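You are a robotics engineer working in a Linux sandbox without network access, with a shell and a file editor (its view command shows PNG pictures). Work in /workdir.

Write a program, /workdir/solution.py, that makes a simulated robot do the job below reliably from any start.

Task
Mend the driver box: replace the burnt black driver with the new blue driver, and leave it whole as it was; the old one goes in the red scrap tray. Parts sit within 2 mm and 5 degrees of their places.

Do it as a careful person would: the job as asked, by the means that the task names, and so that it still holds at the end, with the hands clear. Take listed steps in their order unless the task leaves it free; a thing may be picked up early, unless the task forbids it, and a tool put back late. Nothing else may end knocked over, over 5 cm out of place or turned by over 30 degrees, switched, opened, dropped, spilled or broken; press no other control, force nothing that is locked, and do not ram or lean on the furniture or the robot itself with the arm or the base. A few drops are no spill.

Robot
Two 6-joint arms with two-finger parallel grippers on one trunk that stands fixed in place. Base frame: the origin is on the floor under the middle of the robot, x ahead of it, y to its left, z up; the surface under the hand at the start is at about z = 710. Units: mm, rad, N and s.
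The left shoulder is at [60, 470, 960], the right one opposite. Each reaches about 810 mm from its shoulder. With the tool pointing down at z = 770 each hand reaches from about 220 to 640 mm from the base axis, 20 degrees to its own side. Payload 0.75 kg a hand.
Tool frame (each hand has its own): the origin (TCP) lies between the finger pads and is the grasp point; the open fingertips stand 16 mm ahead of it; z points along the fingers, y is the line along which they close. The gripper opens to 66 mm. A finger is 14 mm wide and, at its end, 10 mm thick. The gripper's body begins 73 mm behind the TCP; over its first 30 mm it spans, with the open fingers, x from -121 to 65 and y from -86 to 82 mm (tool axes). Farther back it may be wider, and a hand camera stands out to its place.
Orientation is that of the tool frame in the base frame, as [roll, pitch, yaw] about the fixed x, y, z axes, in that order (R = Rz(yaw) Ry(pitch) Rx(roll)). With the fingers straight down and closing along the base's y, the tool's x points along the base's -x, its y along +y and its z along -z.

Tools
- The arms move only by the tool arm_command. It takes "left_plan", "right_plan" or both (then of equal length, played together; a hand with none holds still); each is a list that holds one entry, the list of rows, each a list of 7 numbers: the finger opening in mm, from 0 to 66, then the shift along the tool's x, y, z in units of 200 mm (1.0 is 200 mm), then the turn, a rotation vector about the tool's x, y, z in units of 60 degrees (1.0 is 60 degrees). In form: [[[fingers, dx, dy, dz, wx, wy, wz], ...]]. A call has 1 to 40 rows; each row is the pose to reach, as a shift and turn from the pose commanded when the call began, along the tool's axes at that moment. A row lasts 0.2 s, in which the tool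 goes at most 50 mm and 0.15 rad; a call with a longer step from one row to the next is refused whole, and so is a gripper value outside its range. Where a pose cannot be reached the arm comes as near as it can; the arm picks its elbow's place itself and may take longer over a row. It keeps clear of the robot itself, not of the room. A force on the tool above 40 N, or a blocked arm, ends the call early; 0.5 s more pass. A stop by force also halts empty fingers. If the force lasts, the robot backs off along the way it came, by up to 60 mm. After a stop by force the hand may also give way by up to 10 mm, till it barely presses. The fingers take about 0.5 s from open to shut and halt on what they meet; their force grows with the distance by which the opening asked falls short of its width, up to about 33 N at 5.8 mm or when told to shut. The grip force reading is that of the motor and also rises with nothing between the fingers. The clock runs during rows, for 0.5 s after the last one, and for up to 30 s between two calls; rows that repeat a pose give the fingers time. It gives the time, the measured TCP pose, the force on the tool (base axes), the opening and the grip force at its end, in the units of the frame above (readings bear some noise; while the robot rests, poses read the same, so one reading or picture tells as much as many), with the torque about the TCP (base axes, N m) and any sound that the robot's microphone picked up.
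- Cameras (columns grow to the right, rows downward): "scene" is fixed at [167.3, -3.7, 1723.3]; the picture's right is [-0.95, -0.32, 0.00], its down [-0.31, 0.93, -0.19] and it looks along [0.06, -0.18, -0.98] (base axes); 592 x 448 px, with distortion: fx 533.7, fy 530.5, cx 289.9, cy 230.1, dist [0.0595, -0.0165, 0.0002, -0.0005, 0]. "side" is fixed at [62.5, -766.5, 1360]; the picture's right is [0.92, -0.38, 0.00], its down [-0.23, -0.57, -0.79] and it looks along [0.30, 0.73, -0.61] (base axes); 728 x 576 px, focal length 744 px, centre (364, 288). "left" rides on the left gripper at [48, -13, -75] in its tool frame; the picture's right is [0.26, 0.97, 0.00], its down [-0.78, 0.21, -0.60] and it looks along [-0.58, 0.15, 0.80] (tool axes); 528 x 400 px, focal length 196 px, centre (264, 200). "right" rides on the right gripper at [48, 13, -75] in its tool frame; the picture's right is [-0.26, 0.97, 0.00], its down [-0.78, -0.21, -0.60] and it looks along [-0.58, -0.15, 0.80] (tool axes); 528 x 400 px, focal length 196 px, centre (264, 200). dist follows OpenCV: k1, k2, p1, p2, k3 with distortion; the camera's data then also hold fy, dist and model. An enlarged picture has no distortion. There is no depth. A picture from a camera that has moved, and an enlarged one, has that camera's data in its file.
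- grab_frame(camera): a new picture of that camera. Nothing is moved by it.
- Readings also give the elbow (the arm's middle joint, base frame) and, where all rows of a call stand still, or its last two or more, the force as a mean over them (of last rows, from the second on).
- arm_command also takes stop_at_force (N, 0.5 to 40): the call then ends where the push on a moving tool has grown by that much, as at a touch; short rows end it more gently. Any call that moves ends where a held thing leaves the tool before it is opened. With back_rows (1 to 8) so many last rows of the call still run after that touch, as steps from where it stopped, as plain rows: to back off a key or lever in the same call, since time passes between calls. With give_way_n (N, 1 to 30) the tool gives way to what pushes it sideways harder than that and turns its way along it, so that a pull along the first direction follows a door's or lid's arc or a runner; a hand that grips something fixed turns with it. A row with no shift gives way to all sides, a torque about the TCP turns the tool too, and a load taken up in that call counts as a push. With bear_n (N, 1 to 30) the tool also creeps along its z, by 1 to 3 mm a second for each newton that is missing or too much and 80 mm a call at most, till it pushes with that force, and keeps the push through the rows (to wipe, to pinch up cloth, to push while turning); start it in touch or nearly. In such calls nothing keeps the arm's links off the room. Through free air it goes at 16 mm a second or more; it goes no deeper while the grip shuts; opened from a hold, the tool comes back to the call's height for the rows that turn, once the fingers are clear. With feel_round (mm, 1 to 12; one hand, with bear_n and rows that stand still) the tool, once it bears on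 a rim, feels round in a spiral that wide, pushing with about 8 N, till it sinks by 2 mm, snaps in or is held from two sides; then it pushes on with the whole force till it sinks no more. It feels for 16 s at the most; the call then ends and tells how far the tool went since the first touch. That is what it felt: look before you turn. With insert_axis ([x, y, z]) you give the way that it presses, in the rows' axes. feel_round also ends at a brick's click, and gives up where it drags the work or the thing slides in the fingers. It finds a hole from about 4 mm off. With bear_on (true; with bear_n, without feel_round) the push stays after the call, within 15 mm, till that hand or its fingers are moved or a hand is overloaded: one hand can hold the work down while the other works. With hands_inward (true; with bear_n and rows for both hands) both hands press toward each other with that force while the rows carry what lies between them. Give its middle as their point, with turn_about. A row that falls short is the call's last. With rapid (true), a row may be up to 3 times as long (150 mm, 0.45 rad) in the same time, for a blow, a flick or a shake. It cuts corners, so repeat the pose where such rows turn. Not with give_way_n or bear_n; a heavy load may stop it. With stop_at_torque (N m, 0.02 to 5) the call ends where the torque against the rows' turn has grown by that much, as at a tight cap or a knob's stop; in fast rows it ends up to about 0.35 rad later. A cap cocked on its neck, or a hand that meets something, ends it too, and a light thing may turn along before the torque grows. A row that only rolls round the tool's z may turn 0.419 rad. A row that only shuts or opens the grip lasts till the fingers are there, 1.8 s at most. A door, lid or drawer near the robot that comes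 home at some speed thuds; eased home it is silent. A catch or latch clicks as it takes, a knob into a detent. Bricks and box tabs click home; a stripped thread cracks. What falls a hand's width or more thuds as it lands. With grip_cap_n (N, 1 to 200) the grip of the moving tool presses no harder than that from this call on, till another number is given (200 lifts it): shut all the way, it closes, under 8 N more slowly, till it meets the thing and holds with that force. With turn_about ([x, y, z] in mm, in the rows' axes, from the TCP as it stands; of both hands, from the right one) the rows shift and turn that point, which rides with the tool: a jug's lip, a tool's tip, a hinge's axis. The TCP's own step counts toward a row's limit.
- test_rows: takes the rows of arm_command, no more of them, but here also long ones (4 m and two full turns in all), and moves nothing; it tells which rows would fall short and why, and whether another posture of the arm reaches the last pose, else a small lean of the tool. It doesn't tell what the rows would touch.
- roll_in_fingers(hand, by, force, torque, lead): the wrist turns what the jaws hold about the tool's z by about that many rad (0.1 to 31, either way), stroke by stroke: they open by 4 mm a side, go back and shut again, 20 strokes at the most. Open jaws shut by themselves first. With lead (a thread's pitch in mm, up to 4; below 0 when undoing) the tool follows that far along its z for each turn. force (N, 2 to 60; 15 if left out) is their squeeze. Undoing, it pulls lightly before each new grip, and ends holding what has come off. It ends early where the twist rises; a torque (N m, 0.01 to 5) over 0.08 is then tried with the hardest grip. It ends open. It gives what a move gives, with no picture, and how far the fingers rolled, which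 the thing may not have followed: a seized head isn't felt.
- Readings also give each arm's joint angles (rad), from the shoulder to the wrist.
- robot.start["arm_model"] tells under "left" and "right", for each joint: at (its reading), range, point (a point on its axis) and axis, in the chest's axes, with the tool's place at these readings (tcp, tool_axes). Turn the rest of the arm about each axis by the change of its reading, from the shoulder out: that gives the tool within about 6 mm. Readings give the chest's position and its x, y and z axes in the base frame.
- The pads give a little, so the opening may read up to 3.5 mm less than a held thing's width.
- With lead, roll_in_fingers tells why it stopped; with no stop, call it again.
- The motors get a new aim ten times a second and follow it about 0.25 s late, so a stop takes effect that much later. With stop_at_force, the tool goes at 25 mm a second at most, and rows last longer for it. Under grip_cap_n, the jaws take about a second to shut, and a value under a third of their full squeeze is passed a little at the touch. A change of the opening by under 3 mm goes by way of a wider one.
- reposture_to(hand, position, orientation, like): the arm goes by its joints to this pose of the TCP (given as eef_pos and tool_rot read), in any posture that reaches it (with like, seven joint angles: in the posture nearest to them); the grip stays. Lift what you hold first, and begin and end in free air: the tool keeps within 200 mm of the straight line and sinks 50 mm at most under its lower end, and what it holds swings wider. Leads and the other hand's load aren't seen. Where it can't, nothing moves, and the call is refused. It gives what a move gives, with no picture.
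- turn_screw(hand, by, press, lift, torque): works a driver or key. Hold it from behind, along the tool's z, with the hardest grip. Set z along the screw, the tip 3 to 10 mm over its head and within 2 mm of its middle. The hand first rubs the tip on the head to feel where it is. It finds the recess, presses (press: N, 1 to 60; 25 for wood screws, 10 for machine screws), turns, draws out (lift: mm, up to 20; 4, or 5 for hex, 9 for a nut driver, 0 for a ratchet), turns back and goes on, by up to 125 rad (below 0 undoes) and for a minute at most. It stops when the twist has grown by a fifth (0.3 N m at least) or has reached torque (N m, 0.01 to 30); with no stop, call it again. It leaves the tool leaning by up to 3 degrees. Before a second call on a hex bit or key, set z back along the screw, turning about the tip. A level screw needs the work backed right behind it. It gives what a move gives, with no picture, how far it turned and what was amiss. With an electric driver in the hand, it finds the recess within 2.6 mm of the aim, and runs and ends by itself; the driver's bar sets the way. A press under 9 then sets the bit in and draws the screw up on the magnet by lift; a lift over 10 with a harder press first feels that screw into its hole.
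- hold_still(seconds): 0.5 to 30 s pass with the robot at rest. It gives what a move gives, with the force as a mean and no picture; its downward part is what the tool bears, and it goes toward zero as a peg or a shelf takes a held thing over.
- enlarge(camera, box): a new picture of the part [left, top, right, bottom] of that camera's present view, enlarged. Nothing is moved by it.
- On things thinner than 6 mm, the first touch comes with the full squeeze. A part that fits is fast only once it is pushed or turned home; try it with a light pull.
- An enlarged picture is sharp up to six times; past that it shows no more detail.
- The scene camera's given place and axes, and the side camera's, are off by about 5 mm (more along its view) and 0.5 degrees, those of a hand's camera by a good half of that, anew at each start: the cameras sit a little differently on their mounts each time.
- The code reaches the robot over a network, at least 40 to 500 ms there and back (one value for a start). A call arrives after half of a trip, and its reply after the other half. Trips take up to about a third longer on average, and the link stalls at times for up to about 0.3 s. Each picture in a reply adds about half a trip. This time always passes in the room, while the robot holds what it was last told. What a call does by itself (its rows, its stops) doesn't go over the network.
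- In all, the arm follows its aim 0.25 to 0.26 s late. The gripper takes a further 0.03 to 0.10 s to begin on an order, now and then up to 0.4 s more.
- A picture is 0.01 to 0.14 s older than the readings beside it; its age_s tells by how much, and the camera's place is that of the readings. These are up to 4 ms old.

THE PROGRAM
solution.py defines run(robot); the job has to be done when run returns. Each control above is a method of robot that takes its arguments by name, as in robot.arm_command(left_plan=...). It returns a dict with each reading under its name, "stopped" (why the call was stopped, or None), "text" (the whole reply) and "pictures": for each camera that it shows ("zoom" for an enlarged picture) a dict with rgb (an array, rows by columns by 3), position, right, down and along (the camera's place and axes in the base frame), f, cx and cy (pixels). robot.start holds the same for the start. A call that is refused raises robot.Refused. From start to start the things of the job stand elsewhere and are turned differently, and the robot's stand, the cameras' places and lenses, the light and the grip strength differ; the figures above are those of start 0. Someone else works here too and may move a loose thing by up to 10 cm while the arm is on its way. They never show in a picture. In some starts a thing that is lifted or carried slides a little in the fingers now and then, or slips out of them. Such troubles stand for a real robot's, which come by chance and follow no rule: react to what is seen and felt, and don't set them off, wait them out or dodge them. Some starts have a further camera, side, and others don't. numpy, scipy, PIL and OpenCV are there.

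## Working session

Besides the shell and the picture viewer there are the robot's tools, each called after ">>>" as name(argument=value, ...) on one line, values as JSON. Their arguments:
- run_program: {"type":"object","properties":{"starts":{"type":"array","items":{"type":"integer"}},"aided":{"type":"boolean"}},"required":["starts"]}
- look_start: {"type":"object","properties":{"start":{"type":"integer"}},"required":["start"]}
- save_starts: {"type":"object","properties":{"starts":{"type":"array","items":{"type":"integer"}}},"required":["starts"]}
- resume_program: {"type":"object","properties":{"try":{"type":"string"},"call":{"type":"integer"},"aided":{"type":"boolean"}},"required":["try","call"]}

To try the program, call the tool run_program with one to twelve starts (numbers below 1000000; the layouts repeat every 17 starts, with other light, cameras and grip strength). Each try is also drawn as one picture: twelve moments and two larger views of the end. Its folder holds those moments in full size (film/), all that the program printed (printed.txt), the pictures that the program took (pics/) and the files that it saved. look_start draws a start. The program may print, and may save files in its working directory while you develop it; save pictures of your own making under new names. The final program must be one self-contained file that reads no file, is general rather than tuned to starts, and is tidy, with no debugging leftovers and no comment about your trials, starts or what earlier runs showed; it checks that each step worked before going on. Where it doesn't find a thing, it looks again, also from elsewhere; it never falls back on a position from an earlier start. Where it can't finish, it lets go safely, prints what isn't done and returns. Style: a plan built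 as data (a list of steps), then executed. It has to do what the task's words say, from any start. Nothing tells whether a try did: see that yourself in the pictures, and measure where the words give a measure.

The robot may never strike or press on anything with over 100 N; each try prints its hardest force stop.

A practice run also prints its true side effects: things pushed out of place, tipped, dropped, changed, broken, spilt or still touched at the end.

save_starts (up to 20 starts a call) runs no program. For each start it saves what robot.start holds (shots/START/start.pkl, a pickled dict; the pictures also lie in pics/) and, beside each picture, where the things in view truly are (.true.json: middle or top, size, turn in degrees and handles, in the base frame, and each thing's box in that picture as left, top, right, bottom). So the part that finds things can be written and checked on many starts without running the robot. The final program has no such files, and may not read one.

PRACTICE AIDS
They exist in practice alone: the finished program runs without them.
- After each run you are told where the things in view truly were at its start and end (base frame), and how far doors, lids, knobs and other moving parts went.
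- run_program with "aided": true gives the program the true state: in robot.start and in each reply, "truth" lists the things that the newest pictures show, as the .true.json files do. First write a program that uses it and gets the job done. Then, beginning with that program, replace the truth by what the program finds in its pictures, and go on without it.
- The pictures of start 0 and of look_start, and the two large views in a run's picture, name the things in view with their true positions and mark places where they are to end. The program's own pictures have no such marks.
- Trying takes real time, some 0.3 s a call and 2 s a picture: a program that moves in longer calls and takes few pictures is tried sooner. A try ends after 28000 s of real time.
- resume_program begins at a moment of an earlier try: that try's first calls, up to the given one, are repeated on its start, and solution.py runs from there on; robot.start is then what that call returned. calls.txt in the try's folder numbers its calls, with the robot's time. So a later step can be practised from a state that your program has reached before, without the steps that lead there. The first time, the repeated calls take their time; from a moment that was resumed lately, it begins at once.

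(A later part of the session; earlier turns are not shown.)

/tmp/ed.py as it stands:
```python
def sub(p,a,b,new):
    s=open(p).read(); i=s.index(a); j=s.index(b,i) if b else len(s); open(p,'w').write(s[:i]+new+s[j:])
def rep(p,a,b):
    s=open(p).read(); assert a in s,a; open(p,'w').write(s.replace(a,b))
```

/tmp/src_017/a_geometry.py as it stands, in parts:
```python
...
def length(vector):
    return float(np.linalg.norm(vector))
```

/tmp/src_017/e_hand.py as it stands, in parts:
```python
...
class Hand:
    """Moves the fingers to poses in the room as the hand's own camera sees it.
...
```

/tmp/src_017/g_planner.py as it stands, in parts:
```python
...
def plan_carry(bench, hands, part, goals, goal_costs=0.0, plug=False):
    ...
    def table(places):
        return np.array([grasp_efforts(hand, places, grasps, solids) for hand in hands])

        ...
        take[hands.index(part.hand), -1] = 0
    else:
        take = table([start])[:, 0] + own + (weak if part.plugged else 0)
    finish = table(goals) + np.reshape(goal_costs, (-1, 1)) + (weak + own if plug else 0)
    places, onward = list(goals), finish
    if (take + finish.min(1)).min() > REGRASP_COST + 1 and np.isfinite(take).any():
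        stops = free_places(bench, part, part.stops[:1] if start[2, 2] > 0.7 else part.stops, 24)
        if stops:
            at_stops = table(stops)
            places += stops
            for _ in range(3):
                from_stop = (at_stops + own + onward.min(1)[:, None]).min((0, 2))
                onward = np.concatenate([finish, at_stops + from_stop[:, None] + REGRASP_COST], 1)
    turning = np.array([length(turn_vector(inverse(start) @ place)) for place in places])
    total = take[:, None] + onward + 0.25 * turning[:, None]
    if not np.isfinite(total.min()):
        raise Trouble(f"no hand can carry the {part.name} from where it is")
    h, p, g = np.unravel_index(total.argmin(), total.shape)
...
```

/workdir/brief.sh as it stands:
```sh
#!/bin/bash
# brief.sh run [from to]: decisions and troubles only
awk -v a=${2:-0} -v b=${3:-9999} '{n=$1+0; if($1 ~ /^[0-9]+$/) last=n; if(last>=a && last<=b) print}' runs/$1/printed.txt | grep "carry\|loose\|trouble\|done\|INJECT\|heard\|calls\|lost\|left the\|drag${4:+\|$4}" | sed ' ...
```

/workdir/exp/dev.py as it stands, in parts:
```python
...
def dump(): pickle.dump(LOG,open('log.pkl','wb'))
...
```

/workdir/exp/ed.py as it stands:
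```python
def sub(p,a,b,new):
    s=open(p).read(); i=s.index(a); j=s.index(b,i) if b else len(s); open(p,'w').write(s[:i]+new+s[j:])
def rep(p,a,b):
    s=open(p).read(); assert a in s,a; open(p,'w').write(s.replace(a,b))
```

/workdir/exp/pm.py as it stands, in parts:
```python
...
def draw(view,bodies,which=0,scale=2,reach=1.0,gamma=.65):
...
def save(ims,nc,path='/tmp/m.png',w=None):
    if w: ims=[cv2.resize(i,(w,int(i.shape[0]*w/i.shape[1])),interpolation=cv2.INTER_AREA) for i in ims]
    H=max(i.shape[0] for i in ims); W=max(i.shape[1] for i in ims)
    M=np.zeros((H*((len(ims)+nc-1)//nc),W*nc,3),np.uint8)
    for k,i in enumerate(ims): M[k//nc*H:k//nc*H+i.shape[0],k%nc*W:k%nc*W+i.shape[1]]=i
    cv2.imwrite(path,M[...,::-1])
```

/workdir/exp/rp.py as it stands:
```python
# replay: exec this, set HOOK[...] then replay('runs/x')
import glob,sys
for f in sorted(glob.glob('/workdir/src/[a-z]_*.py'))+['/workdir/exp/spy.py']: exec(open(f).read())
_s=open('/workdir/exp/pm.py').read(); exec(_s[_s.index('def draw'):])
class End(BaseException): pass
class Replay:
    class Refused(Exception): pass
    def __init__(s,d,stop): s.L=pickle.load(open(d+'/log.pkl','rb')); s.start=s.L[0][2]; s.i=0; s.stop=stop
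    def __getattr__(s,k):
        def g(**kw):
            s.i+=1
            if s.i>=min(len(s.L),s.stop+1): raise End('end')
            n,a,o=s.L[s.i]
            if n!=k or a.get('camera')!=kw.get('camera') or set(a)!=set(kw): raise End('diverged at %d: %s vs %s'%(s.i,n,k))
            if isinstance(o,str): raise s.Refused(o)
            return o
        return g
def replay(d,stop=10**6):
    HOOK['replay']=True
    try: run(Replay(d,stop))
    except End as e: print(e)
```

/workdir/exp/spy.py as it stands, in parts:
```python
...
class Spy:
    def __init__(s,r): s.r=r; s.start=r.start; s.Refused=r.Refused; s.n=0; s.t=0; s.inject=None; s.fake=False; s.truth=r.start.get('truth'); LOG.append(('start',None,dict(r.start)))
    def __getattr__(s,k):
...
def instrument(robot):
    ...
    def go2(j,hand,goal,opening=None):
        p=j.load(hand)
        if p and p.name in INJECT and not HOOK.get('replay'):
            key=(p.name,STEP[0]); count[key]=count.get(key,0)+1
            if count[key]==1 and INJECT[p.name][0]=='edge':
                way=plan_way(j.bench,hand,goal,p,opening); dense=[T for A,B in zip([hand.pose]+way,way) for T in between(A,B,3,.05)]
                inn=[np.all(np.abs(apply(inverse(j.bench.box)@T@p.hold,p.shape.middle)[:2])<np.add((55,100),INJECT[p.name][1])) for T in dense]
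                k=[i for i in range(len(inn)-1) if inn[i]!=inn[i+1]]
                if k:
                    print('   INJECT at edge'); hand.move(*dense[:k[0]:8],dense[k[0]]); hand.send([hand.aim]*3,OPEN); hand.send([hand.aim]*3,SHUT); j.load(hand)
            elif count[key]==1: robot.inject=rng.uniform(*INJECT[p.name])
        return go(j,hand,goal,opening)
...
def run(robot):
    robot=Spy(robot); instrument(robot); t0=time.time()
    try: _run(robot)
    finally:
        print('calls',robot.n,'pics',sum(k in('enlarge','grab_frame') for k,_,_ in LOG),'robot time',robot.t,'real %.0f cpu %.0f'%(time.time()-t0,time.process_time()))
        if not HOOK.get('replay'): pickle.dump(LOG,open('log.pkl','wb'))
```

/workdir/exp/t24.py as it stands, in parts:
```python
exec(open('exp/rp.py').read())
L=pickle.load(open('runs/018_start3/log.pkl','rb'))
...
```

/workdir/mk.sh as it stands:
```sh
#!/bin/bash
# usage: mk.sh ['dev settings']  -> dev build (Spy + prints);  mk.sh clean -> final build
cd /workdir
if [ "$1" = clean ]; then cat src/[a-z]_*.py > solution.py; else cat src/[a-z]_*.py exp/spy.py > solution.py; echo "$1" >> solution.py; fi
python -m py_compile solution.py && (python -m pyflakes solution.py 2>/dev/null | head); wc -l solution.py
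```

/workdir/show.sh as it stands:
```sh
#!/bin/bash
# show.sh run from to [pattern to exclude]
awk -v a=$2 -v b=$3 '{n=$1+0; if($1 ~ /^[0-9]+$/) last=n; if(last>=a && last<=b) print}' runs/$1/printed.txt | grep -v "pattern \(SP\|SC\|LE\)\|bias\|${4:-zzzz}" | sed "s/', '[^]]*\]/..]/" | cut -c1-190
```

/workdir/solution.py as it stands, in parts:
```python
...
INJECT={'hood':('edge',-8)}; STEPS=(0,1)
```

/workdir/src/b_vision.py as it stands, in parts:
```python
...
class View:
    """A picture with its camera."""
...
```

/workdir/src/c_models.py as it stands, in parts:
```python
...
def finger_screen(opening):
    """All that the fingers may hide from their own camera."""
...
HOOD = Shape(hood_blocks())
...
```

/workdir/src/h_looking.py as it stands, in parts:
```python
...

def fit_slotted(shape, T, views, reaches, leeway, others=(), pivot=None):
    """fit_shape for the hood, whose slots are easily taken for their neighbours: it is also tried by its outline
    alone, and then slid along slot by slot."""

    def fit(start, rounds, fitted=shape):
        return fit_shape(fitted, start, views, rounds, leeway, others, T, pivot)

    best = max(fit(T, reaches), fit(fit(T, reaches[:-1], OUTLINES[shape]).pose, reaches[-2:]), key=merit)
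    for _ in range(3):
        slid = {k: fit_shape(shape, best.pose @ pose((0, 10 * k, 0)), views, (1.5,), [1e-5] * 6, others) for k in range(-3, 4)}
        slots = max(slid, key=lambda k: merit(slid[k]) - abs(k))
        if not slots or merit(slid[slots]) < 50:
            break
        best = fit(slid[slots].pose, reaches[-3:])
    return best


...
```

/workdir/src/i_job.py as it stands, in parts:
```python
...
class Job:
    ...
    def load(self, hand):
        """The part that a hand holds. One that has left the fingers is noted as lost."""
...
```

```bash
cd /workdir && python - <<'E'
exec(open('exp/ed.py').read())
rep('src/g_planner.py','''            at_stops = table(stops)
''','''            at_stops = table(stops) + np.array([[length((T - bench.box)[:2, 3]) / 400] for T in stops])
''')
E
./mk.sh "INJECT={'hood':('edge',-8)}; STEPS=(0,1)"
```

```text
1962 solution.py
```

>>> run_program(starts=[3,12], aided=true)

```text
start 3: the program ran to its end; ended at 524 s after 123 calls; force stops 0; side effects: none; picture: runs/019_start3/film.png
truly, at the start (base frame, mm): blue driver middle [305.0, 97.0, 768.0], turned -90.0 degrees; blue driver middle [305.0, 59.0, 768.0], turned -90.0 degrees; blue driver middle [430.0, 165.0, 722.0], turned 66.0 degrees; blue driver middle [305.0, -17.0, 768.0], turned -90.0 degrees; white slotted hood middle [305.0, 40.0, 770.0], turned -90.0 degrees; burnt black driver middle [305.0, 21.0, 768.0], turned -90.0 degrees; red scrap tray top [255.0, -160.0, 714.0], turned -90.0 degrees; red scrap tray middle [255.0, -160.0, 722.0], turned -90.0 degrees; green spares tray middle [255.0, 230.0, 714.0], turned -90.0 degrees; stepper driver box middle [305.0, 40.0, 736.0], turned -90.0 degrees; leaflet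 middle [597.0, 36.0, 843.0], turned -83.0 degrees
truly, at the end (base frame, mm): blue driver middle [305.0, 97.0, 768.0], turned -90.0 degrees; blue driver middle [305.0, 59.0, 768.0], turned -90.0 degrees; blue driver middle [430.0, 165.0, 722.0], turned 66.0 degrees; blue driver middle [305.0, -17.0, 768.0], turned -90.0 degrees; white slotted hood middle [444.0, -201.0, 727.0], turned 89.0 degrees; burnt black driver middle [305.0, 21.0, 768.0], turned -90.0 degrees; red scrap tray top [255.0, -160.0, 714.0], turned -90.0 degrees; red scrap tray middle [255.0, -160.0, 722.0], turned -90.0 degrees; leaflet middle [597.0, 36.0, 843.0], turned -83.0 degrees; stepper driver box middle [305.0, 40.0, 736.0], turned -90.0 degrees; green spares tray middle [255.0, 230.0, 714.0], turned -90.0 degrees
0, 795.0], 214.0, 90)]
  102 477.4 carry hood right grasp (-0 5 33 y90 t150) firm False to (447 -205 710 y0 t0) True
  103 491.9 move r 17 (406 -183 920 y116 t120) miss [0.9 -0.4 1.2 | -0.0 -0.4 -0.2] w 66.1 Fz -2.1
  104 491.9 hood fit 0.75 108 [-1.0 -0.1 0.8 | -2.2 0.9 2.4]
  104 491.9 bias right [-0.8 -1.9 4.6 | 3.4 -0.7 0.8]
  104 491.9 loose hood right True (393 -149 795 y28 t90) [([408.0, -169.0, 795.0], 214.0, 90)]
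  105 494.9 move r 1 (408 -177 824 y118 t120) miss [-2.1 -0.0 -2.6 | 0.1 0.0 0.1] w 66.1 Fz 2.1
  106 494.9 hood fit 0.80 362 [0.1 -1.2 1.6 | 1.8 0.2 0.1]
  106 494.9 bias right [-0.8 -1.9 4.0 | 1.6 -0.9 0.8]
  106 494.9 loose hood right True (393 -151 795 y28 t90) [([408.0, -169.0, 795.0], 214.0, 90)]
  107 497.5 move r 1 (409 -179 800 y118 t120) miss [1.5 2.5 0.2 | -0.1 0.0 0.3] w 66.1 Fz 2.0
  108 498.7 move r 1 (409 -179 814 y118 t120) miss [0.5 -0.0 -1.5 | 0.1 0.4 -0.2] w 66.1 Fz -3.1
  109 500.1 move r 1 (408 -181 800 y118 t120) miss [-0.5 0.5 1.0 | 0.0 0.2 -0.1] w 66.1 Fz 1.7
  110 501.3 move r 1 (409 -179 814 y118 t120) miss [-0.6 -0.7 0.5 | 0.2 0.1 0.2] w 66.1 Fz -2.7
  111 502.9 move r 1 (409 -180 800 y118 t120) miss [0.4 0.8 -0.9 | 0.2 0.2 -0.1] w 66.1 Fz 2.3
  112 503.9 move r 1 (409 -179 799 y118 t120) miss [-0.1 0.4 -0.0 | -0.0 0.0 -0.1] w 66.1 Fz -1.1
  114 507.4 move r 1 (409 -179 840 y118 t120) miss [0.1 -0.3 -0.2 | 0.0 -0.1 0.1] w 48.0 Fz -4.2
  115 507.4 hood fit 0.95 501 [-0.1 0.1 3.2 | 0.5 -0.2 -0.0]
  115 507.4 hold True [-0.1 3.2 -0.1 | 0.3 -0.0 0.4]
  115 507.4 carry hood right grasp (0 2 33 y90 t150) firm False to (447 -205 710 y0 t0) True
  116 515.5 move r 14 (447 -202 788 y90 t150) miss [2.6 0.7 0.4 | 0.2 -0.6 -0.0] w 48.0 Fz 1.1
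  117 515.5 hood fit 0.85 456 [-0.0 -0.6 -0.1 | 0.1 0.0 -0.1]
  117 515.5 hold True [-0.1 2.7 -0.2 | 0.4 0.0 0.3]
  118 517.9 move r 1 (447 -202 755 y90 t150) miss [-0.7 1.3 0.6 | 0.0 0.2 -0.3] w 48.0 Fz 1.5
  119 519.7 move r 1 (447 -202 739 y90 t150) miss [1.2 0.8 7.5 | -0.0 -0.5 -0.2] w 48.0 Fz 8.7
  120 520.7 move r 1 (448 -201 746 y89 t150) miss [-0.3 -0.4 0.3 | -0.1 0.0 -0.0] w 48.0 Fz -1.1
  122 524.1 move r 1 (448 -201 791 y89 t149) miss [-0.3 0.0 1.3 | 0.2 -0.1 0.3] w 65.5 Fz -3.2
  123 524.1 hood fit 0.95 364 [2.1 -1.1 -1.3 | -0.7 -1.4 -0.2]
  123 524.1 bias right [-0.8 -1.9 1.8 | 2.4 1.0 0.8]
  123 524.1 loose hood right True (448 -204 710 y-0 t0) [([444.0, -201.0, 727.0], 179.0, 0)]
done: take the hood off and set it down
calls 123 pics 61 robot time 524.1 real 729 cpu 339

start 12: the program ran to its end; ended at 430 s after 129 calls; force stops 0; side effects: none; picture: runs/019_start12/film.png
truly, at the start (base frame, mm): blue driver middle [355.0, 97.0, 768.0], turned -90.0 degrees; blue driver middle [355.0, 59.0, 768.0], turned -90.0 degrees; blue driver middle [455.0, 139.0, 722.0], turned -45.0 degrees; blue driver middle [355.0, -17.0, 768.0], turned -90.0 degrees; white slotted hood middle [355.0, 40.0, 770.0], turned -90.0 degrees; burnt black driver middle [355.0, 21.0, 768.0], turned -90.0 degrees; red scrap tray top [305.0, -160.0, 714.0], turned -90.0 degrees; stepper driver box middle [355.0, 40.0, 736.0], turned -90.0 degrees; green spares tray middle [305.0, 230.0, 714.0], turned -90.0 degrees; red scrap tray middle [305.0, -160.0, 722.0], turned -90.0 degrees; leaflet middle [629.0, -51.0, 843.0], turned -98.0 degrees
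truly, at the end (base frame, mm): blue driver middle [355.0, 97.0, 768.0], turned -90.0 degrees; blue driver middle [355.0, 59.0, 768.0], turned -90.0 degrees; blue driver middle [438.0, 132.0, 722.0], turned -38.0 degrees; blue driver middle [355.0, -17.0, 768.0], turned -90.0 degrees; white slotted hood middle [420.0, 297.0, 727.0], turned 61.0 degrees; burnt black driver middle [355.0, 21.0, 768.0], turned -90.0 degrees; red scrap tray top [305.0, -160.0, 714.0], turned -90.0 degrees; green spares tray middle [305.0, 230.0, 714.0], turned -90.0 degrees; stepper driver box middle [355.0, 40.0, 736.0], turned -90.0 degrees; red scrap tray middle [305.0, -160.0, 722.0], turned -90.0 degrees; leaflet middle [629.0, -51.0, 843.0], turned -98.0 degrees
 '0.20 n61 (358 296 730 y-150 t40)']
  109 359.7 bias left [-4.7 5.8 -2.0 | -3.9 -0.3 -2.4]
  109 359.7 loose hood left True (383 295 795 y-148 t90) [([395.0, 277.0, 795.0], 228.0, 90)]
  110 392.5 move l 1 (399 268 827 y122 t135) miss [0.2 0.7 -1.2 | -0.0 0.2 -0.3] w 66.2 Fz 1.4
  111 392.5 hood fit 0.76 295 [0.1 0.1 -0.1 | -1.5 -3.4 -0.3]
  111 392.5 bias left [-4.7 5.8 -3.6 | -2.5 3.1 -2.2]
  111 392.5 loose hood left True (382 295 795 y-149 t90) [([395.0, 277.0, 795.0], 228.0, 90)]
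  112 395.8 move l 1 (398 269 803 y121 t135) miss [0.3 0.7 -2.3 | 0.3 -0.0 0.0] w 66.2 Fz -2.9
  113 397.3 move l 1 (398 269 817 y121 t135) miss [-1.1 0.6 -0.9 | 0.5 0.4 0.1] w 66.2 Fz -2.7
  114 398.8 move l 1 (397 269 804 y121 t135) miss [-1.1 0.3 -1.2 | 0.3 0.3 0.2] w 66.2 Fz 2.9
  115 399.9 move l 1 (396 269 803 y122 t135) miss [0.2 -0.2 -0.0 | -0.0 -0.1 0.1] w 66.2 Fz -0.7
  117 403.3 move l 1 (398 269 843 y121 t135) miss [-0.5 -0.7 -2.4 | 0.1 0.1 0.1] w 47.7 Fz -4.5
  118 403.3 hood fit 0.92 384 [0.0 -0.3 0.7 | -0.7 0.4 0.3]
  118 403.3 hold True [0.1 -0.7 0.3 | 0.3 -0.3 -0.7]
  118 403.3 carry hood left grasp (0 -7 31 y-90 t135) firm False to (420 325 710 y150 t0) True
  119 412.1 move l 14 (424 331 786 y60 t135) miss [3.3 1.8 2.0 | 0.3 -0.9 -0.4] w 47.7 Fz 1.6
  120 412.1 hood fit 0.93 374 [10.2 17.1 0.3 | -0.2 -0.0 -0.0]
  120 412.1 hold True [-0.3 -20.6 0.2 | 0.5 -0.2 -0.8]
  121 415.8 move l 1 (414 314 753 y61 t135) miss [-2.7 -1.3 -1.1 | 0.1 0.5 0.4] w 47.7 Fz 1.1
  122 417.5 move l 1 (414 314 737 y61 t135) miss [-2.0 -0.2 2.1 | -0.2 0.8 0.0] w 47.7 Fz 7.0
  123 418.8 move l 1 (414 314 732 y61 t135) miss [-1.3 -0.8 6.7 | -0.2 0.8 0.2] w 47.7 Fz 15.8
  124 420.2 move l 1 (412 313 738 y61 t135) miss [-0.0 -0.1 0.0 | 0.1 0.2 0.2] w 47.7 Fz -0.6
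  126 423.8 move l 1 (412 313 783 y62 t135) miss [-0.0 -0.1 2.0 | 0.1 0.0 0.0] w 65.5 Fz -3.6
  127 423.8 hood fit 0.99 382 [-15.1 -19.7 -2.0 | -0.8 5.0 -0.4]
  127 423.8 loose hood left True (404 305 706 y150 t6) [([420.0, 297.0, 727.0], 151.0, 0)]
  127 423.8 carry hood left grasp (0 1 34 y-90 t175) firm True to (385 325 710 y180 t0) True
  128 429.3 move l 10 (410 302 799 y60 t175) miss [-1.2 0.0 0.3 | -0.2 0.1 0.3] w 65.5 Fz 2.1
  129 429.3 hood fit 0.98 403 [6.7 -1.0 3.0 | -0.4 -2.7 1.4]
  129 429.3 bias left [-4.7 5.8 -2.4 | -1.0 0.1 -2.3]
  129 429.3 loose hood left True (415 306 710 y151 t0) [([420.0, 297.0, 727.0], 151.0, 0)]
done: take the hood off and set it down
calls 129 pics 49 robot time 429.3 real 544 cpu 189
```

```bash
cd /workdir && ./brief.sh 019_start3; ./brief.sh 019_start12 0 999 'hood fit'
```

```text
19  43.3 loose new driver scene True (432 172 710 y156 t0) [([430.0, 165.0, 722.0], 156.0, 0)]
done: find the box, the trays and the new driver
19  43.3 carry hood right grasp (-0 2 34 y90 t170) firm True to (413 -163 710 y180 t0) True
[31] ['heard: pop'] None
33  69.8 carry hood right grasp (0 2 35 y90 t170) firm True to (413 -163 710 y180 t0) True
INJECT at edge
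trouble: the hood slipped out of the fingers
45  83.3 loose hood scene True (458 -12 745 y-7 t180) [([457.0, -19.0, 727.0], -7.0, 180)]
53 191.8 carry hood right grasp (-0 5 3 y-90 t30) firm False to (403 -155 795 y30 t90) False
55 204.3 loose hood right True (456 -17 745 y-6 t180) [([457.0, -19.0, 727.0], -7.0, 180)]
57 206.6 loose hood right True (455 -17 745 y-5 t180) [([457.0, -19.0, 727.0], -7.0, 180)]
66 218.9 carry hood right grasp (-0 6 3 y-90 t30) firm False to (403 -155 795 y30 t90) False
74 245.4 loose hood right False (406 -152 805 y30 t90) [([406.0, -168.0, 795.0], 225.0, 90)]
trouble: the hood is not where it was
83 274.2 loose hood scene False None [([408.0, -169.0, 795.0], 214.0, 90)]
91 274.2 loose hood side True (403 -147 795 y26 t90) [([408.0, -169.0, 795.0], 214.0, 90)]
99 463.3 carry hood right grasp (0 5 33 y-90 t150) firm False to (447 -205 710 y0 t0) True
102 477.4 loose hood right True (392 -153 795 y26 t90) [([408.0, -169.0, 795.0], 214.0, 90)]
102 477.4 carry hood right grasp (-0 5 33 y90 t150) firm False to (447 -205 710 y0 t0) True
104 491.9 loose hood right True (393 -149 795 y28 t90) [([408.0, -169.0, 795.0], 214.0, 90)]
106 494.9 loose hood right True (393 -151 795 y28 t90) [([408.0, -169.0, 795.0], 214.0, 90)]
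115 507.4 carry hood right grasp (0 2 33 y90 t150) firm False to (447 -205 710 y0 t0) True
123 524.1 loose hood right True (448 -204 710 y-0 t0) [([444.0, -201.0, 727.0], 179.0, 0)]
done: take the hood off and set it down
calls 123 pics 61 robot time 524.1 real 729 cpu 339
20  50.5 loose new driver scene True (450 145 710 y45 t0) [([455.0, 139.0, 722.0], 45.0, 0)]
done: find the box, the trays and the new driver
20  50.5 carry hood left grasp (0 -1 34 y90 t175) firm True to (385 326 710 y0 t0) True
[34] ['heard: pop'] None
36  80.7 hood fit 0.95 485 [0.2 1.6 -2.2 | 0.2 0.0 -0.3]
36  80.7 carry hood left grasp (-0 -2 36 y90 t175) firm True to (385 326 710 y0 t0) True
INJECT at edge
trouble: the hood slipped out of the fingers
43  93.8 loose hood scene True (482 130 745 y-160 t180) [([486.0, 125.0, 727.0], 20.0, 180)]
49 130.0 carry hood left grasp (-0 66 3 y90 t30) firm False to (411 310 795 y150 t90) False
52 146.4 hood fit 0.34 119 [11.3 -5.8 -16.8 | -0.8 -1.2 0.6]
52 146.4 loose hood left True (469 221 745 y-162 t180) []
52 146.4 carry hood left grasp (-0 5 3 y90 t30) firm False to (411 310 795 y150 t90) False
54 156.5 hood fit 0.69 241 [4.1 -10.1 -6.6 | -4.0 1.2 -1.0]
54 156.5 loose hood left True (468 221 745 y-162 t180) []
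56 162.7 hood fit 0.79 364 [-0.2 -1.3 1.3 | 0.3 -0.6 -0.4]
56 162.7 loose hood left True (467 219 745 y-162 t180) []
61 170.2 hood fit 0.64 334 [0.2 -0.9 0.7 | -0.3 0.1 -0.4]
61 170.2 hood fit 0.65 336 [0.8 -2.6 -0.6 | 8.5 2.0 -0.1]
61 170.2 hood fit 0.68 355 [0.6 -2.7 -0.9 | -0.4 -0.5 0.4]
61 170.2 hood fit 0.28 137 [-0.3 2.1 -0.8 | -3.5 -5.3 2.4]
61 170.2 hood fit 0.67 354 [3.4 -0.0 1.8 | 6.0 3.7 -1.8]
61 170.2 hood fit 0.65 333 [-0.2 0.6 5.3 | 0.4 -0.7 -0.1]
61 170.2 hood fit 0.25 127 [1.6 -3.1 -1.9 | 0.7 -7.5 3.0]
61 170.2 carry hood left grasp (-0 8 2 y90 t29) firm False to (411 310 795 y150 t90) False
63 184.4 hood fit 0.30 157 [-0.5 -0.5 0.5 | -0.8 1.0 1.3]
63 184.4 hood fit 0.43 226 [-0.4 -0.6 -3.2 | 8.2 -3.4 1.4]
63 184.4 hood fit 0.43 229 [-0.9 -1.7 -2.9 | 0.6 0.7 1.5]
63 184.4 hood fit 0.33 166 [4.5 0.3 -2.7 | -4.5 -0.8 -1.9]
63 184.4 hood fit 0.30 151 [4.3 10.1 -1.1 | -1.0 -1.8 0.4]
63 184.4 hood fit 0.43 226 [-3.1 -5.2 -0.7 | 0.9 0.0 -1.4]
63 184.4 hood fit 0.38 194 [-1.3 -4.9 1.8 | -5.4 1.9 -3.3]
69 198.2 hood fit 0.53 179 [2.1 3.1 0.7 | 0.0 -5.2 0.0]
69 198.2 loose hood left True (504 342 734 y120 t90) [([419.0, 323.0, 795.0], 183.0, 90)]
69 198.2 carry hood left grasp (-27 5 18 y60 t90) firm False to (298 360 795 y90 t90) False
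[70] [] stopped in row 10 (left hand): the held thing left the tool; the commanded pose is now the measured one
trouble: the left arm stopped in row 10 (left hand): the held thing left the tool; the commanded pose is now the measured one
78 237.6 loose hood scene True (392 318 734 y96 t90) [([395.0, 328.0, 734.0], 96.0, 90)]
84 300.4 carry hood left grasp (-27 -5 18 y120 t90) firm False to (377 305 795 y-150 t90) False
87 316.8 hood fit 1.00 127 [-0.3 0.3 -3.9 | 2.6 2.0 -0.4]
87 316.8 loose hood left True (394 314 734 y95 t90) [([395.0, 328.0, 734.0], 96.0, 90)]
89 319.3 hood fit 0.97 134 [-0.7 0.5 0.6 | 0.9 -0.5 0.2]
89 319.3 loose hood left True (393 314 734 y96 t90) [([395.0, 328.0, 734.0], 96.0, 90)]
98 332.4 hood fit 0.96 134 [-0.3 -0.3 1.6 | -0.9 0.0 -0.2]
98 332.4 carry hood left grasp (-25 -6 17 y120 t89) firm False to (377 305 795 y-150 t90) False
100 342.1 hood fit 0.94 123 [0.1 0.1 -0.5 | -0.3 0.5 -0.2]
107 352.3 hood fit 0.92 114 [1.5 -0.5 -0.4 | -0.9 2.4 -1.3]
107 352.3 loose hood left True (382 305 795 y-151 t90) [([395.0, 277.0, 795.0], 228.0, 90)]
107 352.3 carry hood left grasp (-0 -8 31 y-90 t135) firm False to (420 325 710 y150 t0) True
109 359.7 hood fit 0.98 53 [6.3 -7.4 5.2 | 1.2 -2.3 2.5]
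109 359.7 loose hood left True (383 295 795 y-148 t90) [([395.0, 277.0, 795.0], 228.0, 90)]
111 392.5 hood fit 0.76 295 [0.1 0.1 -0.1 | -1.5 -3.4 -0.3]
111 392.5 loose hood left True (382 295 795 y-149 t90) [([395.0, 277.0, 795.0], 228.0, 90)]
118 403.3 hood fit 0.92 384 [0.0 -0.3 0.7 | -0.7 0.4 0.3]
118 403.3 carry hood left grasp (0 -7 31 y-90 t135) firm False to (420 325 710 y150 t0) True
120 412.1 hood fit 0.93 374 [10.2 17.1 0.3 | -0.2 -0.0 -0.0]
127 423.8 hood fit 0.99 382 [-15.1 -19.7 -2.0 | -0.8 5.0 -0.4]
127 423.8 loose hood left True (404 305 706 y150 t6) [([420.0, 297.0, 727.0], 151.0, 0)]
127 423.8 carry hood left grasp (0 1 34 y-90 t175) firm True to (385 325 710 y180 t0) True
129 429.3 hood fit 0.98 403 [6.7 -1.0 3.0 | -0.4 -2.7 1.4]
129 429.3 loose hood left True (415 306 710 y151 t0) [([420.0, 297.0, 727.0], 151.0, 0)]
done: take the hood off and set it down
calls 129 pics 49 robot time 429.3 real 544 cpu 189
```

```bash
cd /workdir && cat > exp/t25.py <<'E'
import sys
exec(open('exp/rp.py').read())
ims=[]; seen=set(); want=list(map(int,sys.argv[2:]))
def h(n,o,sh,T,v,r,l,others=(),**k):
    if n in want and sh is HOOD and n not in seen: seen.add(n); ims.append(draw(v[0],[(HOOD,o.pose)]+list(others)))
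HOOK['fit_slotted']=h
replay('runs/'+sys.argv[1],max(want)+1)
save(ims,3,w=640)
E
python exp/t25.py 019_start12 54 61 63 69 120 127 > /dev/null; cp /tmp/m.png /tmp/m1.png; ./show.sh 019_start12 62 70 | cut -c1-220;  ./show.sh 019_start3 66 83 | cut -c1-220
```

```text
   62 184.4 move l 16 (412 311 848 y60 t119) miss [2.9 -2.3 0.3 | -0.5 -0.7 -0.4] w 47.1 Fz 1.9
   63 184.4 hood fit 0.30 157 [-0.5 -0.5 0.5 | -0.8 1.0 1.3]
   63 184.4 hood fit 0.43 226 [-0.4 -0.6 -3.2 | 8.2 -3.4 1.4]
   63 184.4 hood fit 0.43 229 [-0.9 -1.7 -2.9 | 0.6 0.7 1.5]
   63 184.4 hood fit 0.33 166 [4.5 0.3 -2.7 | -4.5 -0.8 -1.9]
   63 184.4 hood fit 0.30 151 [4.3 10.1 -1.1 | -1.0 -1.8 0.4]
   63 184.4 hood fit 0.43 226 [-3.1 -5.2 -0.7 | 0.9 0.0 -1.4]
   63 184.4 hood fit 0.38 194 [-1.3 -4.9 1.8 | -5.4 1.9 -3.3]
   63 184.4 hold False [0.2 -2.8 0.9 | 0.6 -0.4 -0.4]
   64 191.6 move l 1 (412 311 815 y60 t119) miss [0.7 2.3 0.1 | 0.0 -0.0 -0.1] w 47.1 Fz 1.0
   65 193.5 move l 1 (412 311 799 y60 t119) miss [1.7 0.1 7.8 | 0.5 -0.6 0.1] w 47.1 Fz 14.1
   66 194.6 move l 1 (414 311 807 y60 t119) miss [-0.1 -0.1 0.1 | 0.1 0.1 -0.1] w 47.1 Fz -2.1
   68 198.2 move l 1 (414 312 853 y60 t118) miss [0.4 0.1 1.9 | 0.3 -0.1 -0.0] w 66.1 Fz -3.7
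   69 198.2 hood fit 0.53 179 [2.1 3.1 0.7 | 0.0 -5.2 0.0]
   69 198.2 pattern HOOD_PATTERN [('0.47..]
   69 198.2 hood_at (422 325 710 y130 t0) ['0.48 n158 (413 314 799 y153 t87)']
   69 198.2 hood_at (492 360 710 y-60 t0) ['0.66 n74 (503 338 739 y81 t91)..]
   69 198.2 hood_at (417 385 710 y-174 t0) ['0.52 n59 (393 400 734 y-26 t91)..]
   69 198.2 hood_at (332 195 710 y-180 t0) ['0.27 n44 (331 199 754 y-3 t171)..]
   69 198.2 hood_at (447 450 710 y-150 t0) ['0.28 n51 (434 440 734 y-153 t62)..]
   69 198.2 hood_at (422 325 710 y130 t0) ['0.36 n71 (454 310 739 y6 t95)..]
   69 198.2 loose hood left True (504 342 734 y120 t90) [([419.0, 323.0, 795.0], 183.0, 90)]
   69 198.2 carry hood left grasp (-27 5 18 y60 t90) firm False to (298 360 795 y90 t90) False
   [70] [] stopped in row 10 (left hand): the held thing left the tool; the commanded pose is now the measured one
trouble: the left arm stopped in row 10 (left hand): the held thing left the tool; the commanded pose is now the measured one
   66 218.9 hood fit 0.38 241 [0.0 0.5 -0.2 | -0.0 -0.1 0.1]
   66 218.9 hood fit 0.45 287 [-2.9 -4.8 -6.1 | 7.8 -0.7 0.2]
   66 218.9 hood fit 0.46 292 [-2.9 -4.6 -6.9 | -0.7 0.1 0.2]
   66 218.9 hood fit 0.46 300 [-2.3 7.1 -2.3 | -10.3 -12.0 -0.8]
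   66 218.9 hood fit 0.45 284 [-3.2 -7.8 -0.9 | 7.8 -0.7 0.2]
   66 218.9 hood fit 0.46 305 [-2.8 1.5 3.7 | -1.9 -12.8 0.1]
   66 218.9 hood fit 0.35 223 [-2.1 0.7 -4.0 | -2.6 -12.8 -0.8]
   66 218.9 hold False [-0.0 -0.0 -0.0 | 0.0 0.0 0.0]
   66 218.9 carry hood right grasp (-0 6 3 y-90 t30) firm False to (403 -155 795 y30 t90) False
   67 232.9 move r 14 (404 -157 846 y120 t120) miss [1.9 0.4 0.6 | -0.0 -0.3 -0.1] w 46.9 Fz 0.4
   68 232.9 hood fit 0.37 236 [0.5 -0.9 0.9 | 0.3 0.2 -0.5]
   68 232.9 hood fit 0.40 262 [-1.1 1.2 5.6 | 6.7 3.8 1.2]
   68 232.9 hood fit 0.28 182 [-1.1 2.9 7.4 | 5.6 2.3 -1.0]
   68 232.9 hood fit 0.38 236 [-1.6 -0.7 -4.2 | -3.8 -3.6 -0.1]
   68 232.9 hood fit 0.52 329 [-2.8 4.6 7.5 | 8.0 4.7 0.7]
   68 232.9 hood fit 0.44 275 [-3.2 5.0 -2.0 | -1.0 -0.8 -0.5]
   68 232.9 hood fit 0.31 181 [-3.2 2.6 -7.5 | -1.5 -2.2 0.2]
   68 232.9 hold False [-0.0 -0.0 -0.0 | 0.0 0.0 0.0]
   69 239.4 move r 1 (404 -157 812 y120 t120) miss [-0.5 0.4 -0.8 | 0.2 -0.1 -0.0] w 46.9 Fz 2.2
   70 241.0 move r 1 (404 -157 796 y120 t120) miss [2.8 2.9 14.2 | 0.2 -1.1 0.1] w 46.9 Fz 16.0
   71 242.0 move r 1 (407 -154 811 y118 t120) miss [0.1 0.2 0.0 | -0.0 -0.0 0.1] w 46.9 Fz -1.3
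   73 245.4 move r 1 (407 -154 856 y118 t120) miss [0.5 0.1 2.5 | 0.2 -0.3 0.0] w 66.1 Fz -3.1
   74 245.4 hood fit 0.43 224 [-0.3 -4.0 3.5 | 2.6 -0.2 0.6]
   74 245.4 pattern HOOD_PATTERN [('0.34..]
   74 245.4 hood_at (415 -167 710 y101 t0) ['0.51 n276 (408 -158 807 y18 t90)']
   74 245.4 hood_at (470 -262 710 y-138 t0) ['0.47 n23 (478 -284 749 y44 t120)..]
   74 245.4 hood_at (530 -307 710 y-72 t0) ['0.43 n65 (530 -293 732 y-76 t29)..]
   74 245.4 hood_at (435 -177 710 y-162 t0) ['0.57 n27 (402 -196 744 y20 t120)..]
   74 245.4 hood_at (415 -167 710 y101 t0) ['0.22 n48 (441 -181 752 y-66 t147)..]
   74 245.4 loose hood right False (406 -152 805 y30 t90) [([406.0, -168.0, 795.0], 225.0, 90)]
trouble: the hood is not where it was
   75 274.2 move r 28 (300 -340 1020 y-130 t155) miss [-2.4 -2.3 5.9 | 1.0 -1.0 0.1] w 66.1 Fz 2.2
   76 274.2 pattern HOOD_PATTERN [('0.49..]
   77 274.2 hood_at (415 -167 710 y101 t0) ['0.45 n55 (386 -114 805 y25 t90)']
   78 274.2 hood_at (365 -412 710 y-180 t0) ['0.13 n81 (384 -405 754 y12 t153)..]
   79 274.2 hood_at (455 -152 710 y-72 t0) ['0.30 n47 (464 -135 732 y12 t90)..]
   80 274.2 hood_at (425 -472 710 y-90 t0) ['0.17 n68 (412 -446 761 y95 t116)..]
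   81 274.2 hood_at (425 -392 710 y-120 t0) ['0.20 n107 (410 -383 750 y63 t122)..]
   82 274.2 hood_at (415 -167 710 y101 t0) ['0.15 n58 (432 -148 730 y106 t82)..]
   83 274.2 hood_at (307 40 752 y0 t0) ['0.44 n156 (335 29 772 y178 t157)..]
   83 274.2 loose hood scene False None [([408.0, -169.0, 795.0], 214.0, 90)]Traceback (most recent call last):
  File "/workdir/exp/t25.py", line 8, in <module>
    save(ims,3,w=640)
    ~~~~^^^^^^^^^^^^^
  File "<string>", line 14, in save
ValueError: max() iterable argument is empty
```

View /tmp/m1.png

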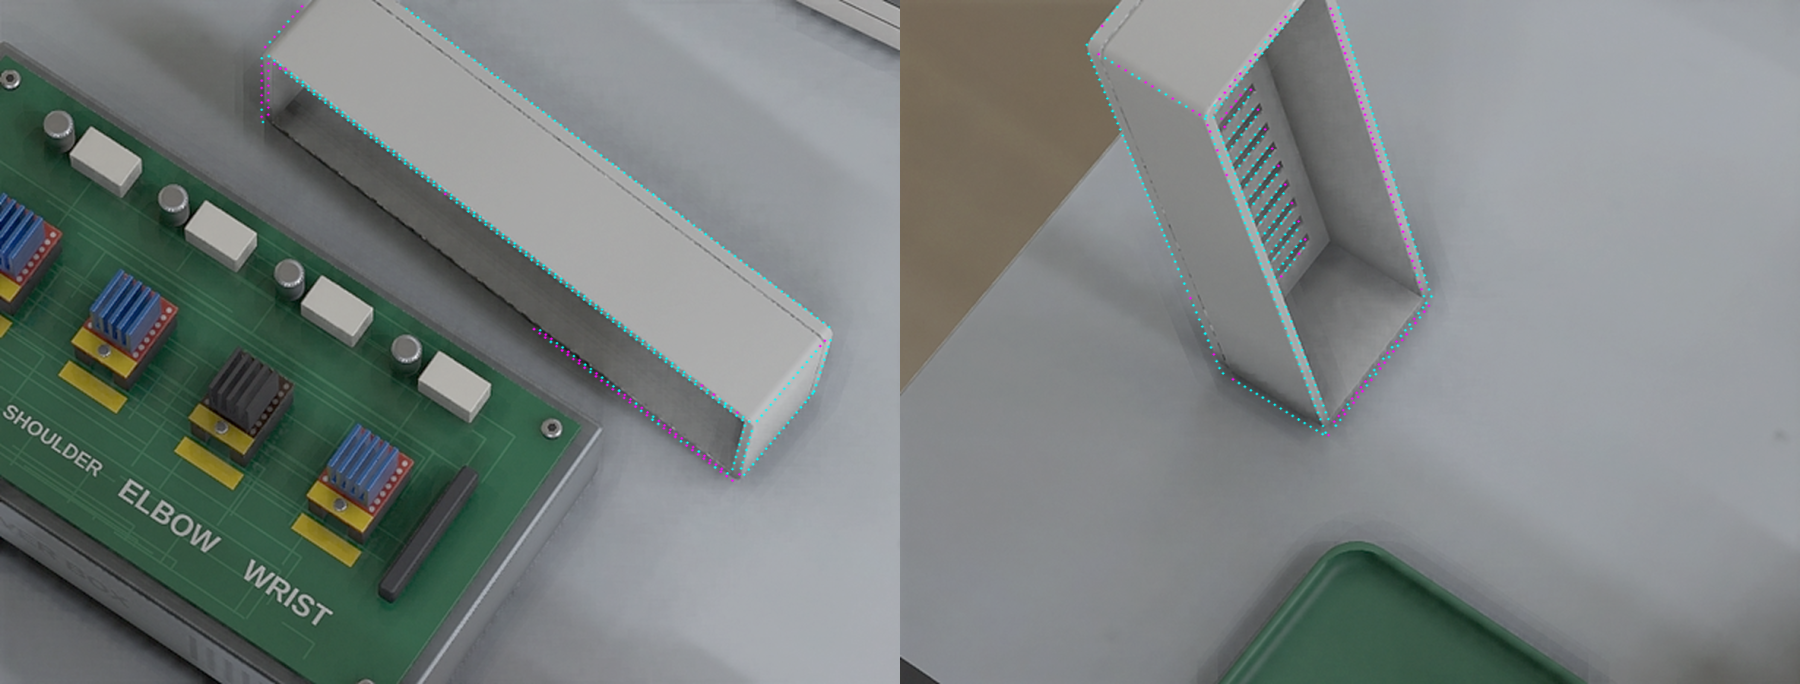

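```bash
cd /workdir && python - <<'E'
exec(open('exp/ed.py').read())
rep('exp/spy.py',"if p and p.name in INJECT and not HOOK.get('replay'):","if p and p.name in INJECT:")
rep('exp/spy.py',"elif count[key]==1: robot.inject","elif count[key]==1 and not HOOK.get('replay'): robot.inject")
rep('exp/spy.py',"LOG.append(('start',None,dict(r.start)))","LOG.append(('start',(INJECT,STEPS),dict(r.start)))")
rep('exp/rp.py',"    try: run(Replay(d,stop))","    global INJECT,STEPS\n    R=Replay(d,stop); INJECT,STEPS=R.L[0][1] or (({'hood':('edge',-8)},(0,1)) if '/019' in d else (INJECT,STEPS))\n    try: run(R)")
E
time python exp/t25.py 019_start12 54 56 61 63 69 120 | tail -1
```

```text
end
real	2m55.110s
user	2m50.833s
sys	0m8.771s
```

View /tmp/m.png

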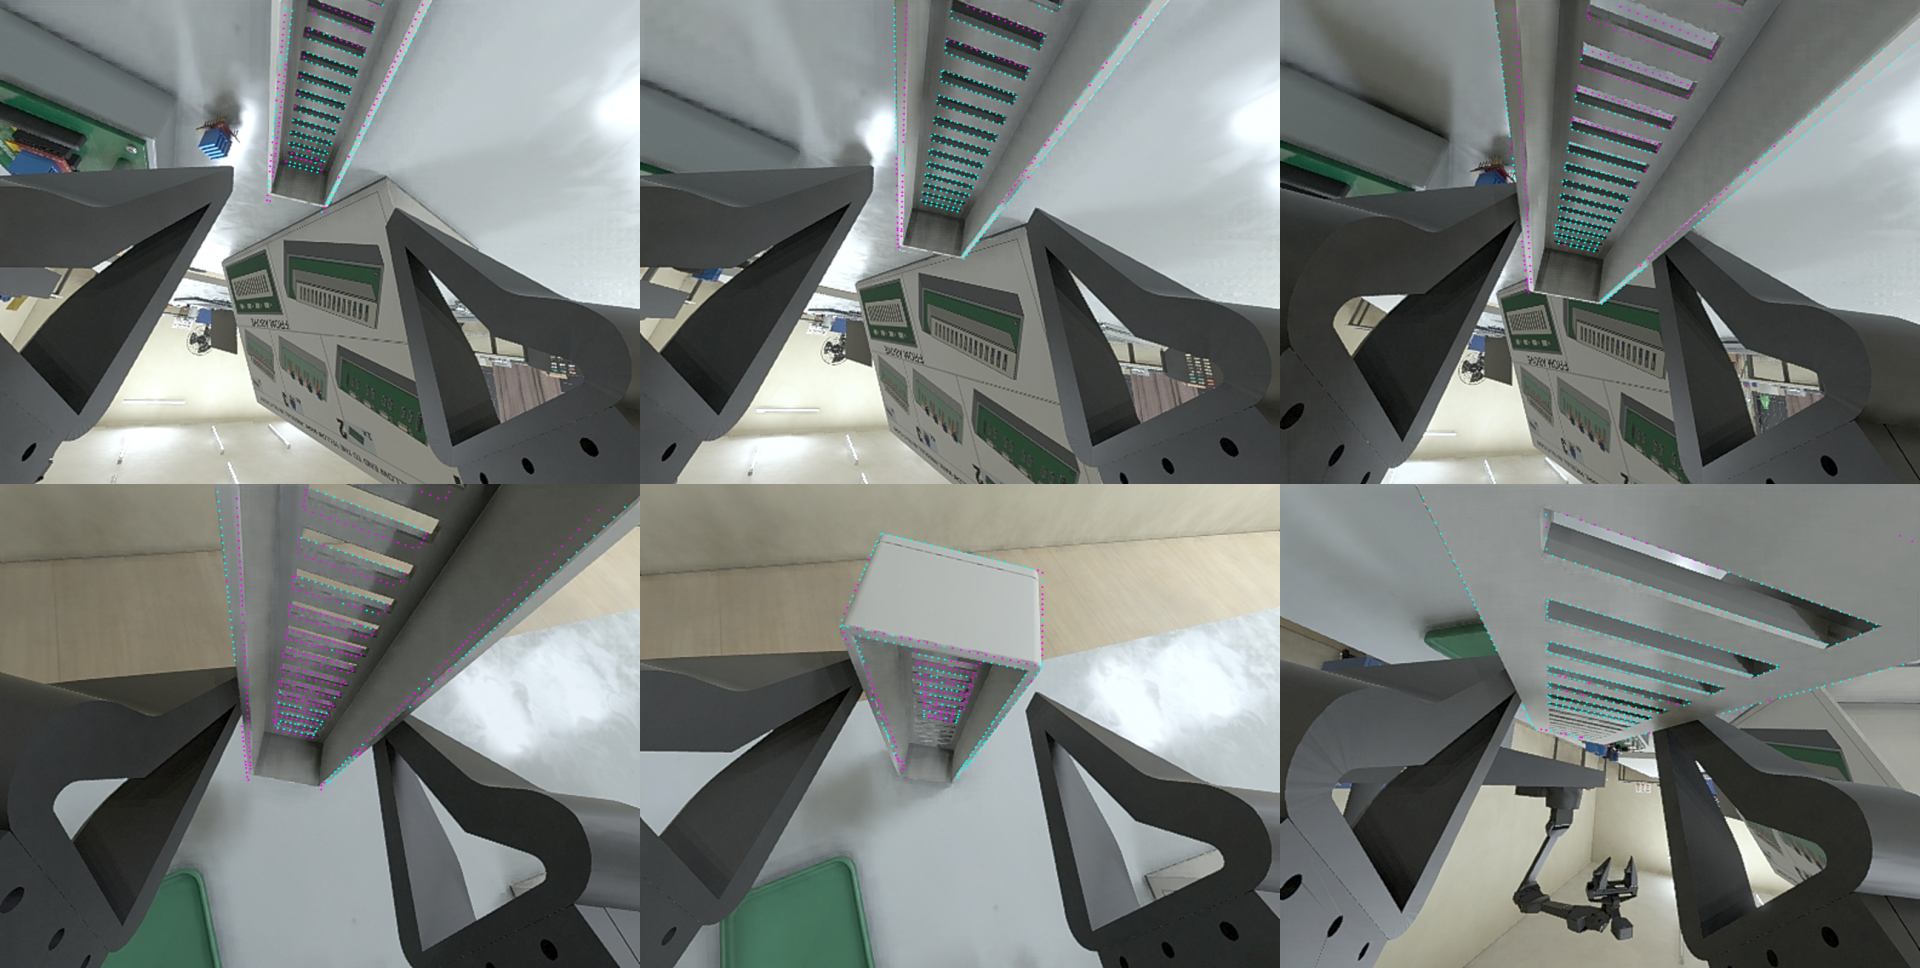

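```bash
cd /workdir && cat > exp/t26.py <<'E'
# collect (view, start pose, others, call) of all HOOD fit_slotted calls made by hands into a pickle
import sys
exec(open('exp/rp.py').read())
out=[]; seen=set()
def pack(v): return dict(rgb=v.rgb.astype(np.uint8),eye=v.eye,axes=v.axes,focal=v.focal,centre=v.centre,radial=v.radial,screens=[T for s,T in v.screens],width=getattr(v,'w',None))
look=Hand.look
def look2(h,*a):
    v=look(h,*a); v.w=h.width; return v
Hand.look=look2
def h(n,o,sh,T,v,r,l,others=(),**k):
    if sh is HOOD and n not in seen and v[0].screens: seen.add(n); out.append((n,pack(v[0]),T,o.pose,r,l))
HOOK['fit_slotted']=h
replay('runs/'+sys.argv[1])
pickle.dump(out,open('/tmp/hv_%s.pkl'%sys.argv[1],'wb'))
E
python exp/t26.py 019_start12 | tail -1 & python exp/t26.py 019_start3 | tail -1; wait
cat > exp/hv.py <<'E'
exec(open('exp/rp.py').read())
def unpack(d):
    v=View.__new__(View); v.__dict__.update(d); v.rgb=d['rgb'].astype(np.float32); v.size=np.array(v.rgb.shape[1::-1],float); v.blurred={}; v.earlier=None
    v.screens=[(finger_screen(d['width']),T) for T in d['screens']]; return v
HV={(r,n):(unpack(d),T,P,re,l) for r in('019_start12','019_start3') for n,d,T,P,re,l in pickle.load(open('/tmp/hv_%s.pkl'%r,'rb'))}
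E
cat > exp/t27.py <<'E'
exec(open('exp/hv.py').read())
print(list(HV))
ims=[]
for k,box in ((('019_start12',61),(160,0,500,260)),(('019_start3',66),(160,0,500,260))):
    v,T,P,r,l=HV[k]; im=draw(v,[(HOOD,P)],scale=3,gamma=1); ims.append(im[box[1]*3:box[3]*3,box[0]*3:box[2]*3])
save(ims,2)
E
python exp/t27.py
```

```text
calls 129 pics 49 robot time 429.3 real 180 cpu 176
calls 123 pics 61 robot time 524.1 real 297 cpu 298
[('019_start12', 36), ('019_start12', 52), ('019_start12', 54), ('019_start12', 56), ('019_start12', 61), ('019_start12', 63), ('019_start12', 69), ('019_start12', 87), ('019_start12', 89), ('019_start12', 98), ('019_start12', 100), ('019_start12', 107), ('019_start12', 109), ('019_start12', 111), ('019_start12', 118), ('019_start12', 120), ('019_start12', 127), ('019_start12', 129), ('019_start3', 33), ('019_start3', 55), ('019_start3', 57), ('019_start3', 66), ('019_start3', 68), ('019_start3', 74), ('019_start3', 102), ('019_start3', 104), ('019_start3', 106), ('019_start3', 115), ('019_start3', 117), ('019_start3', 123)]
```

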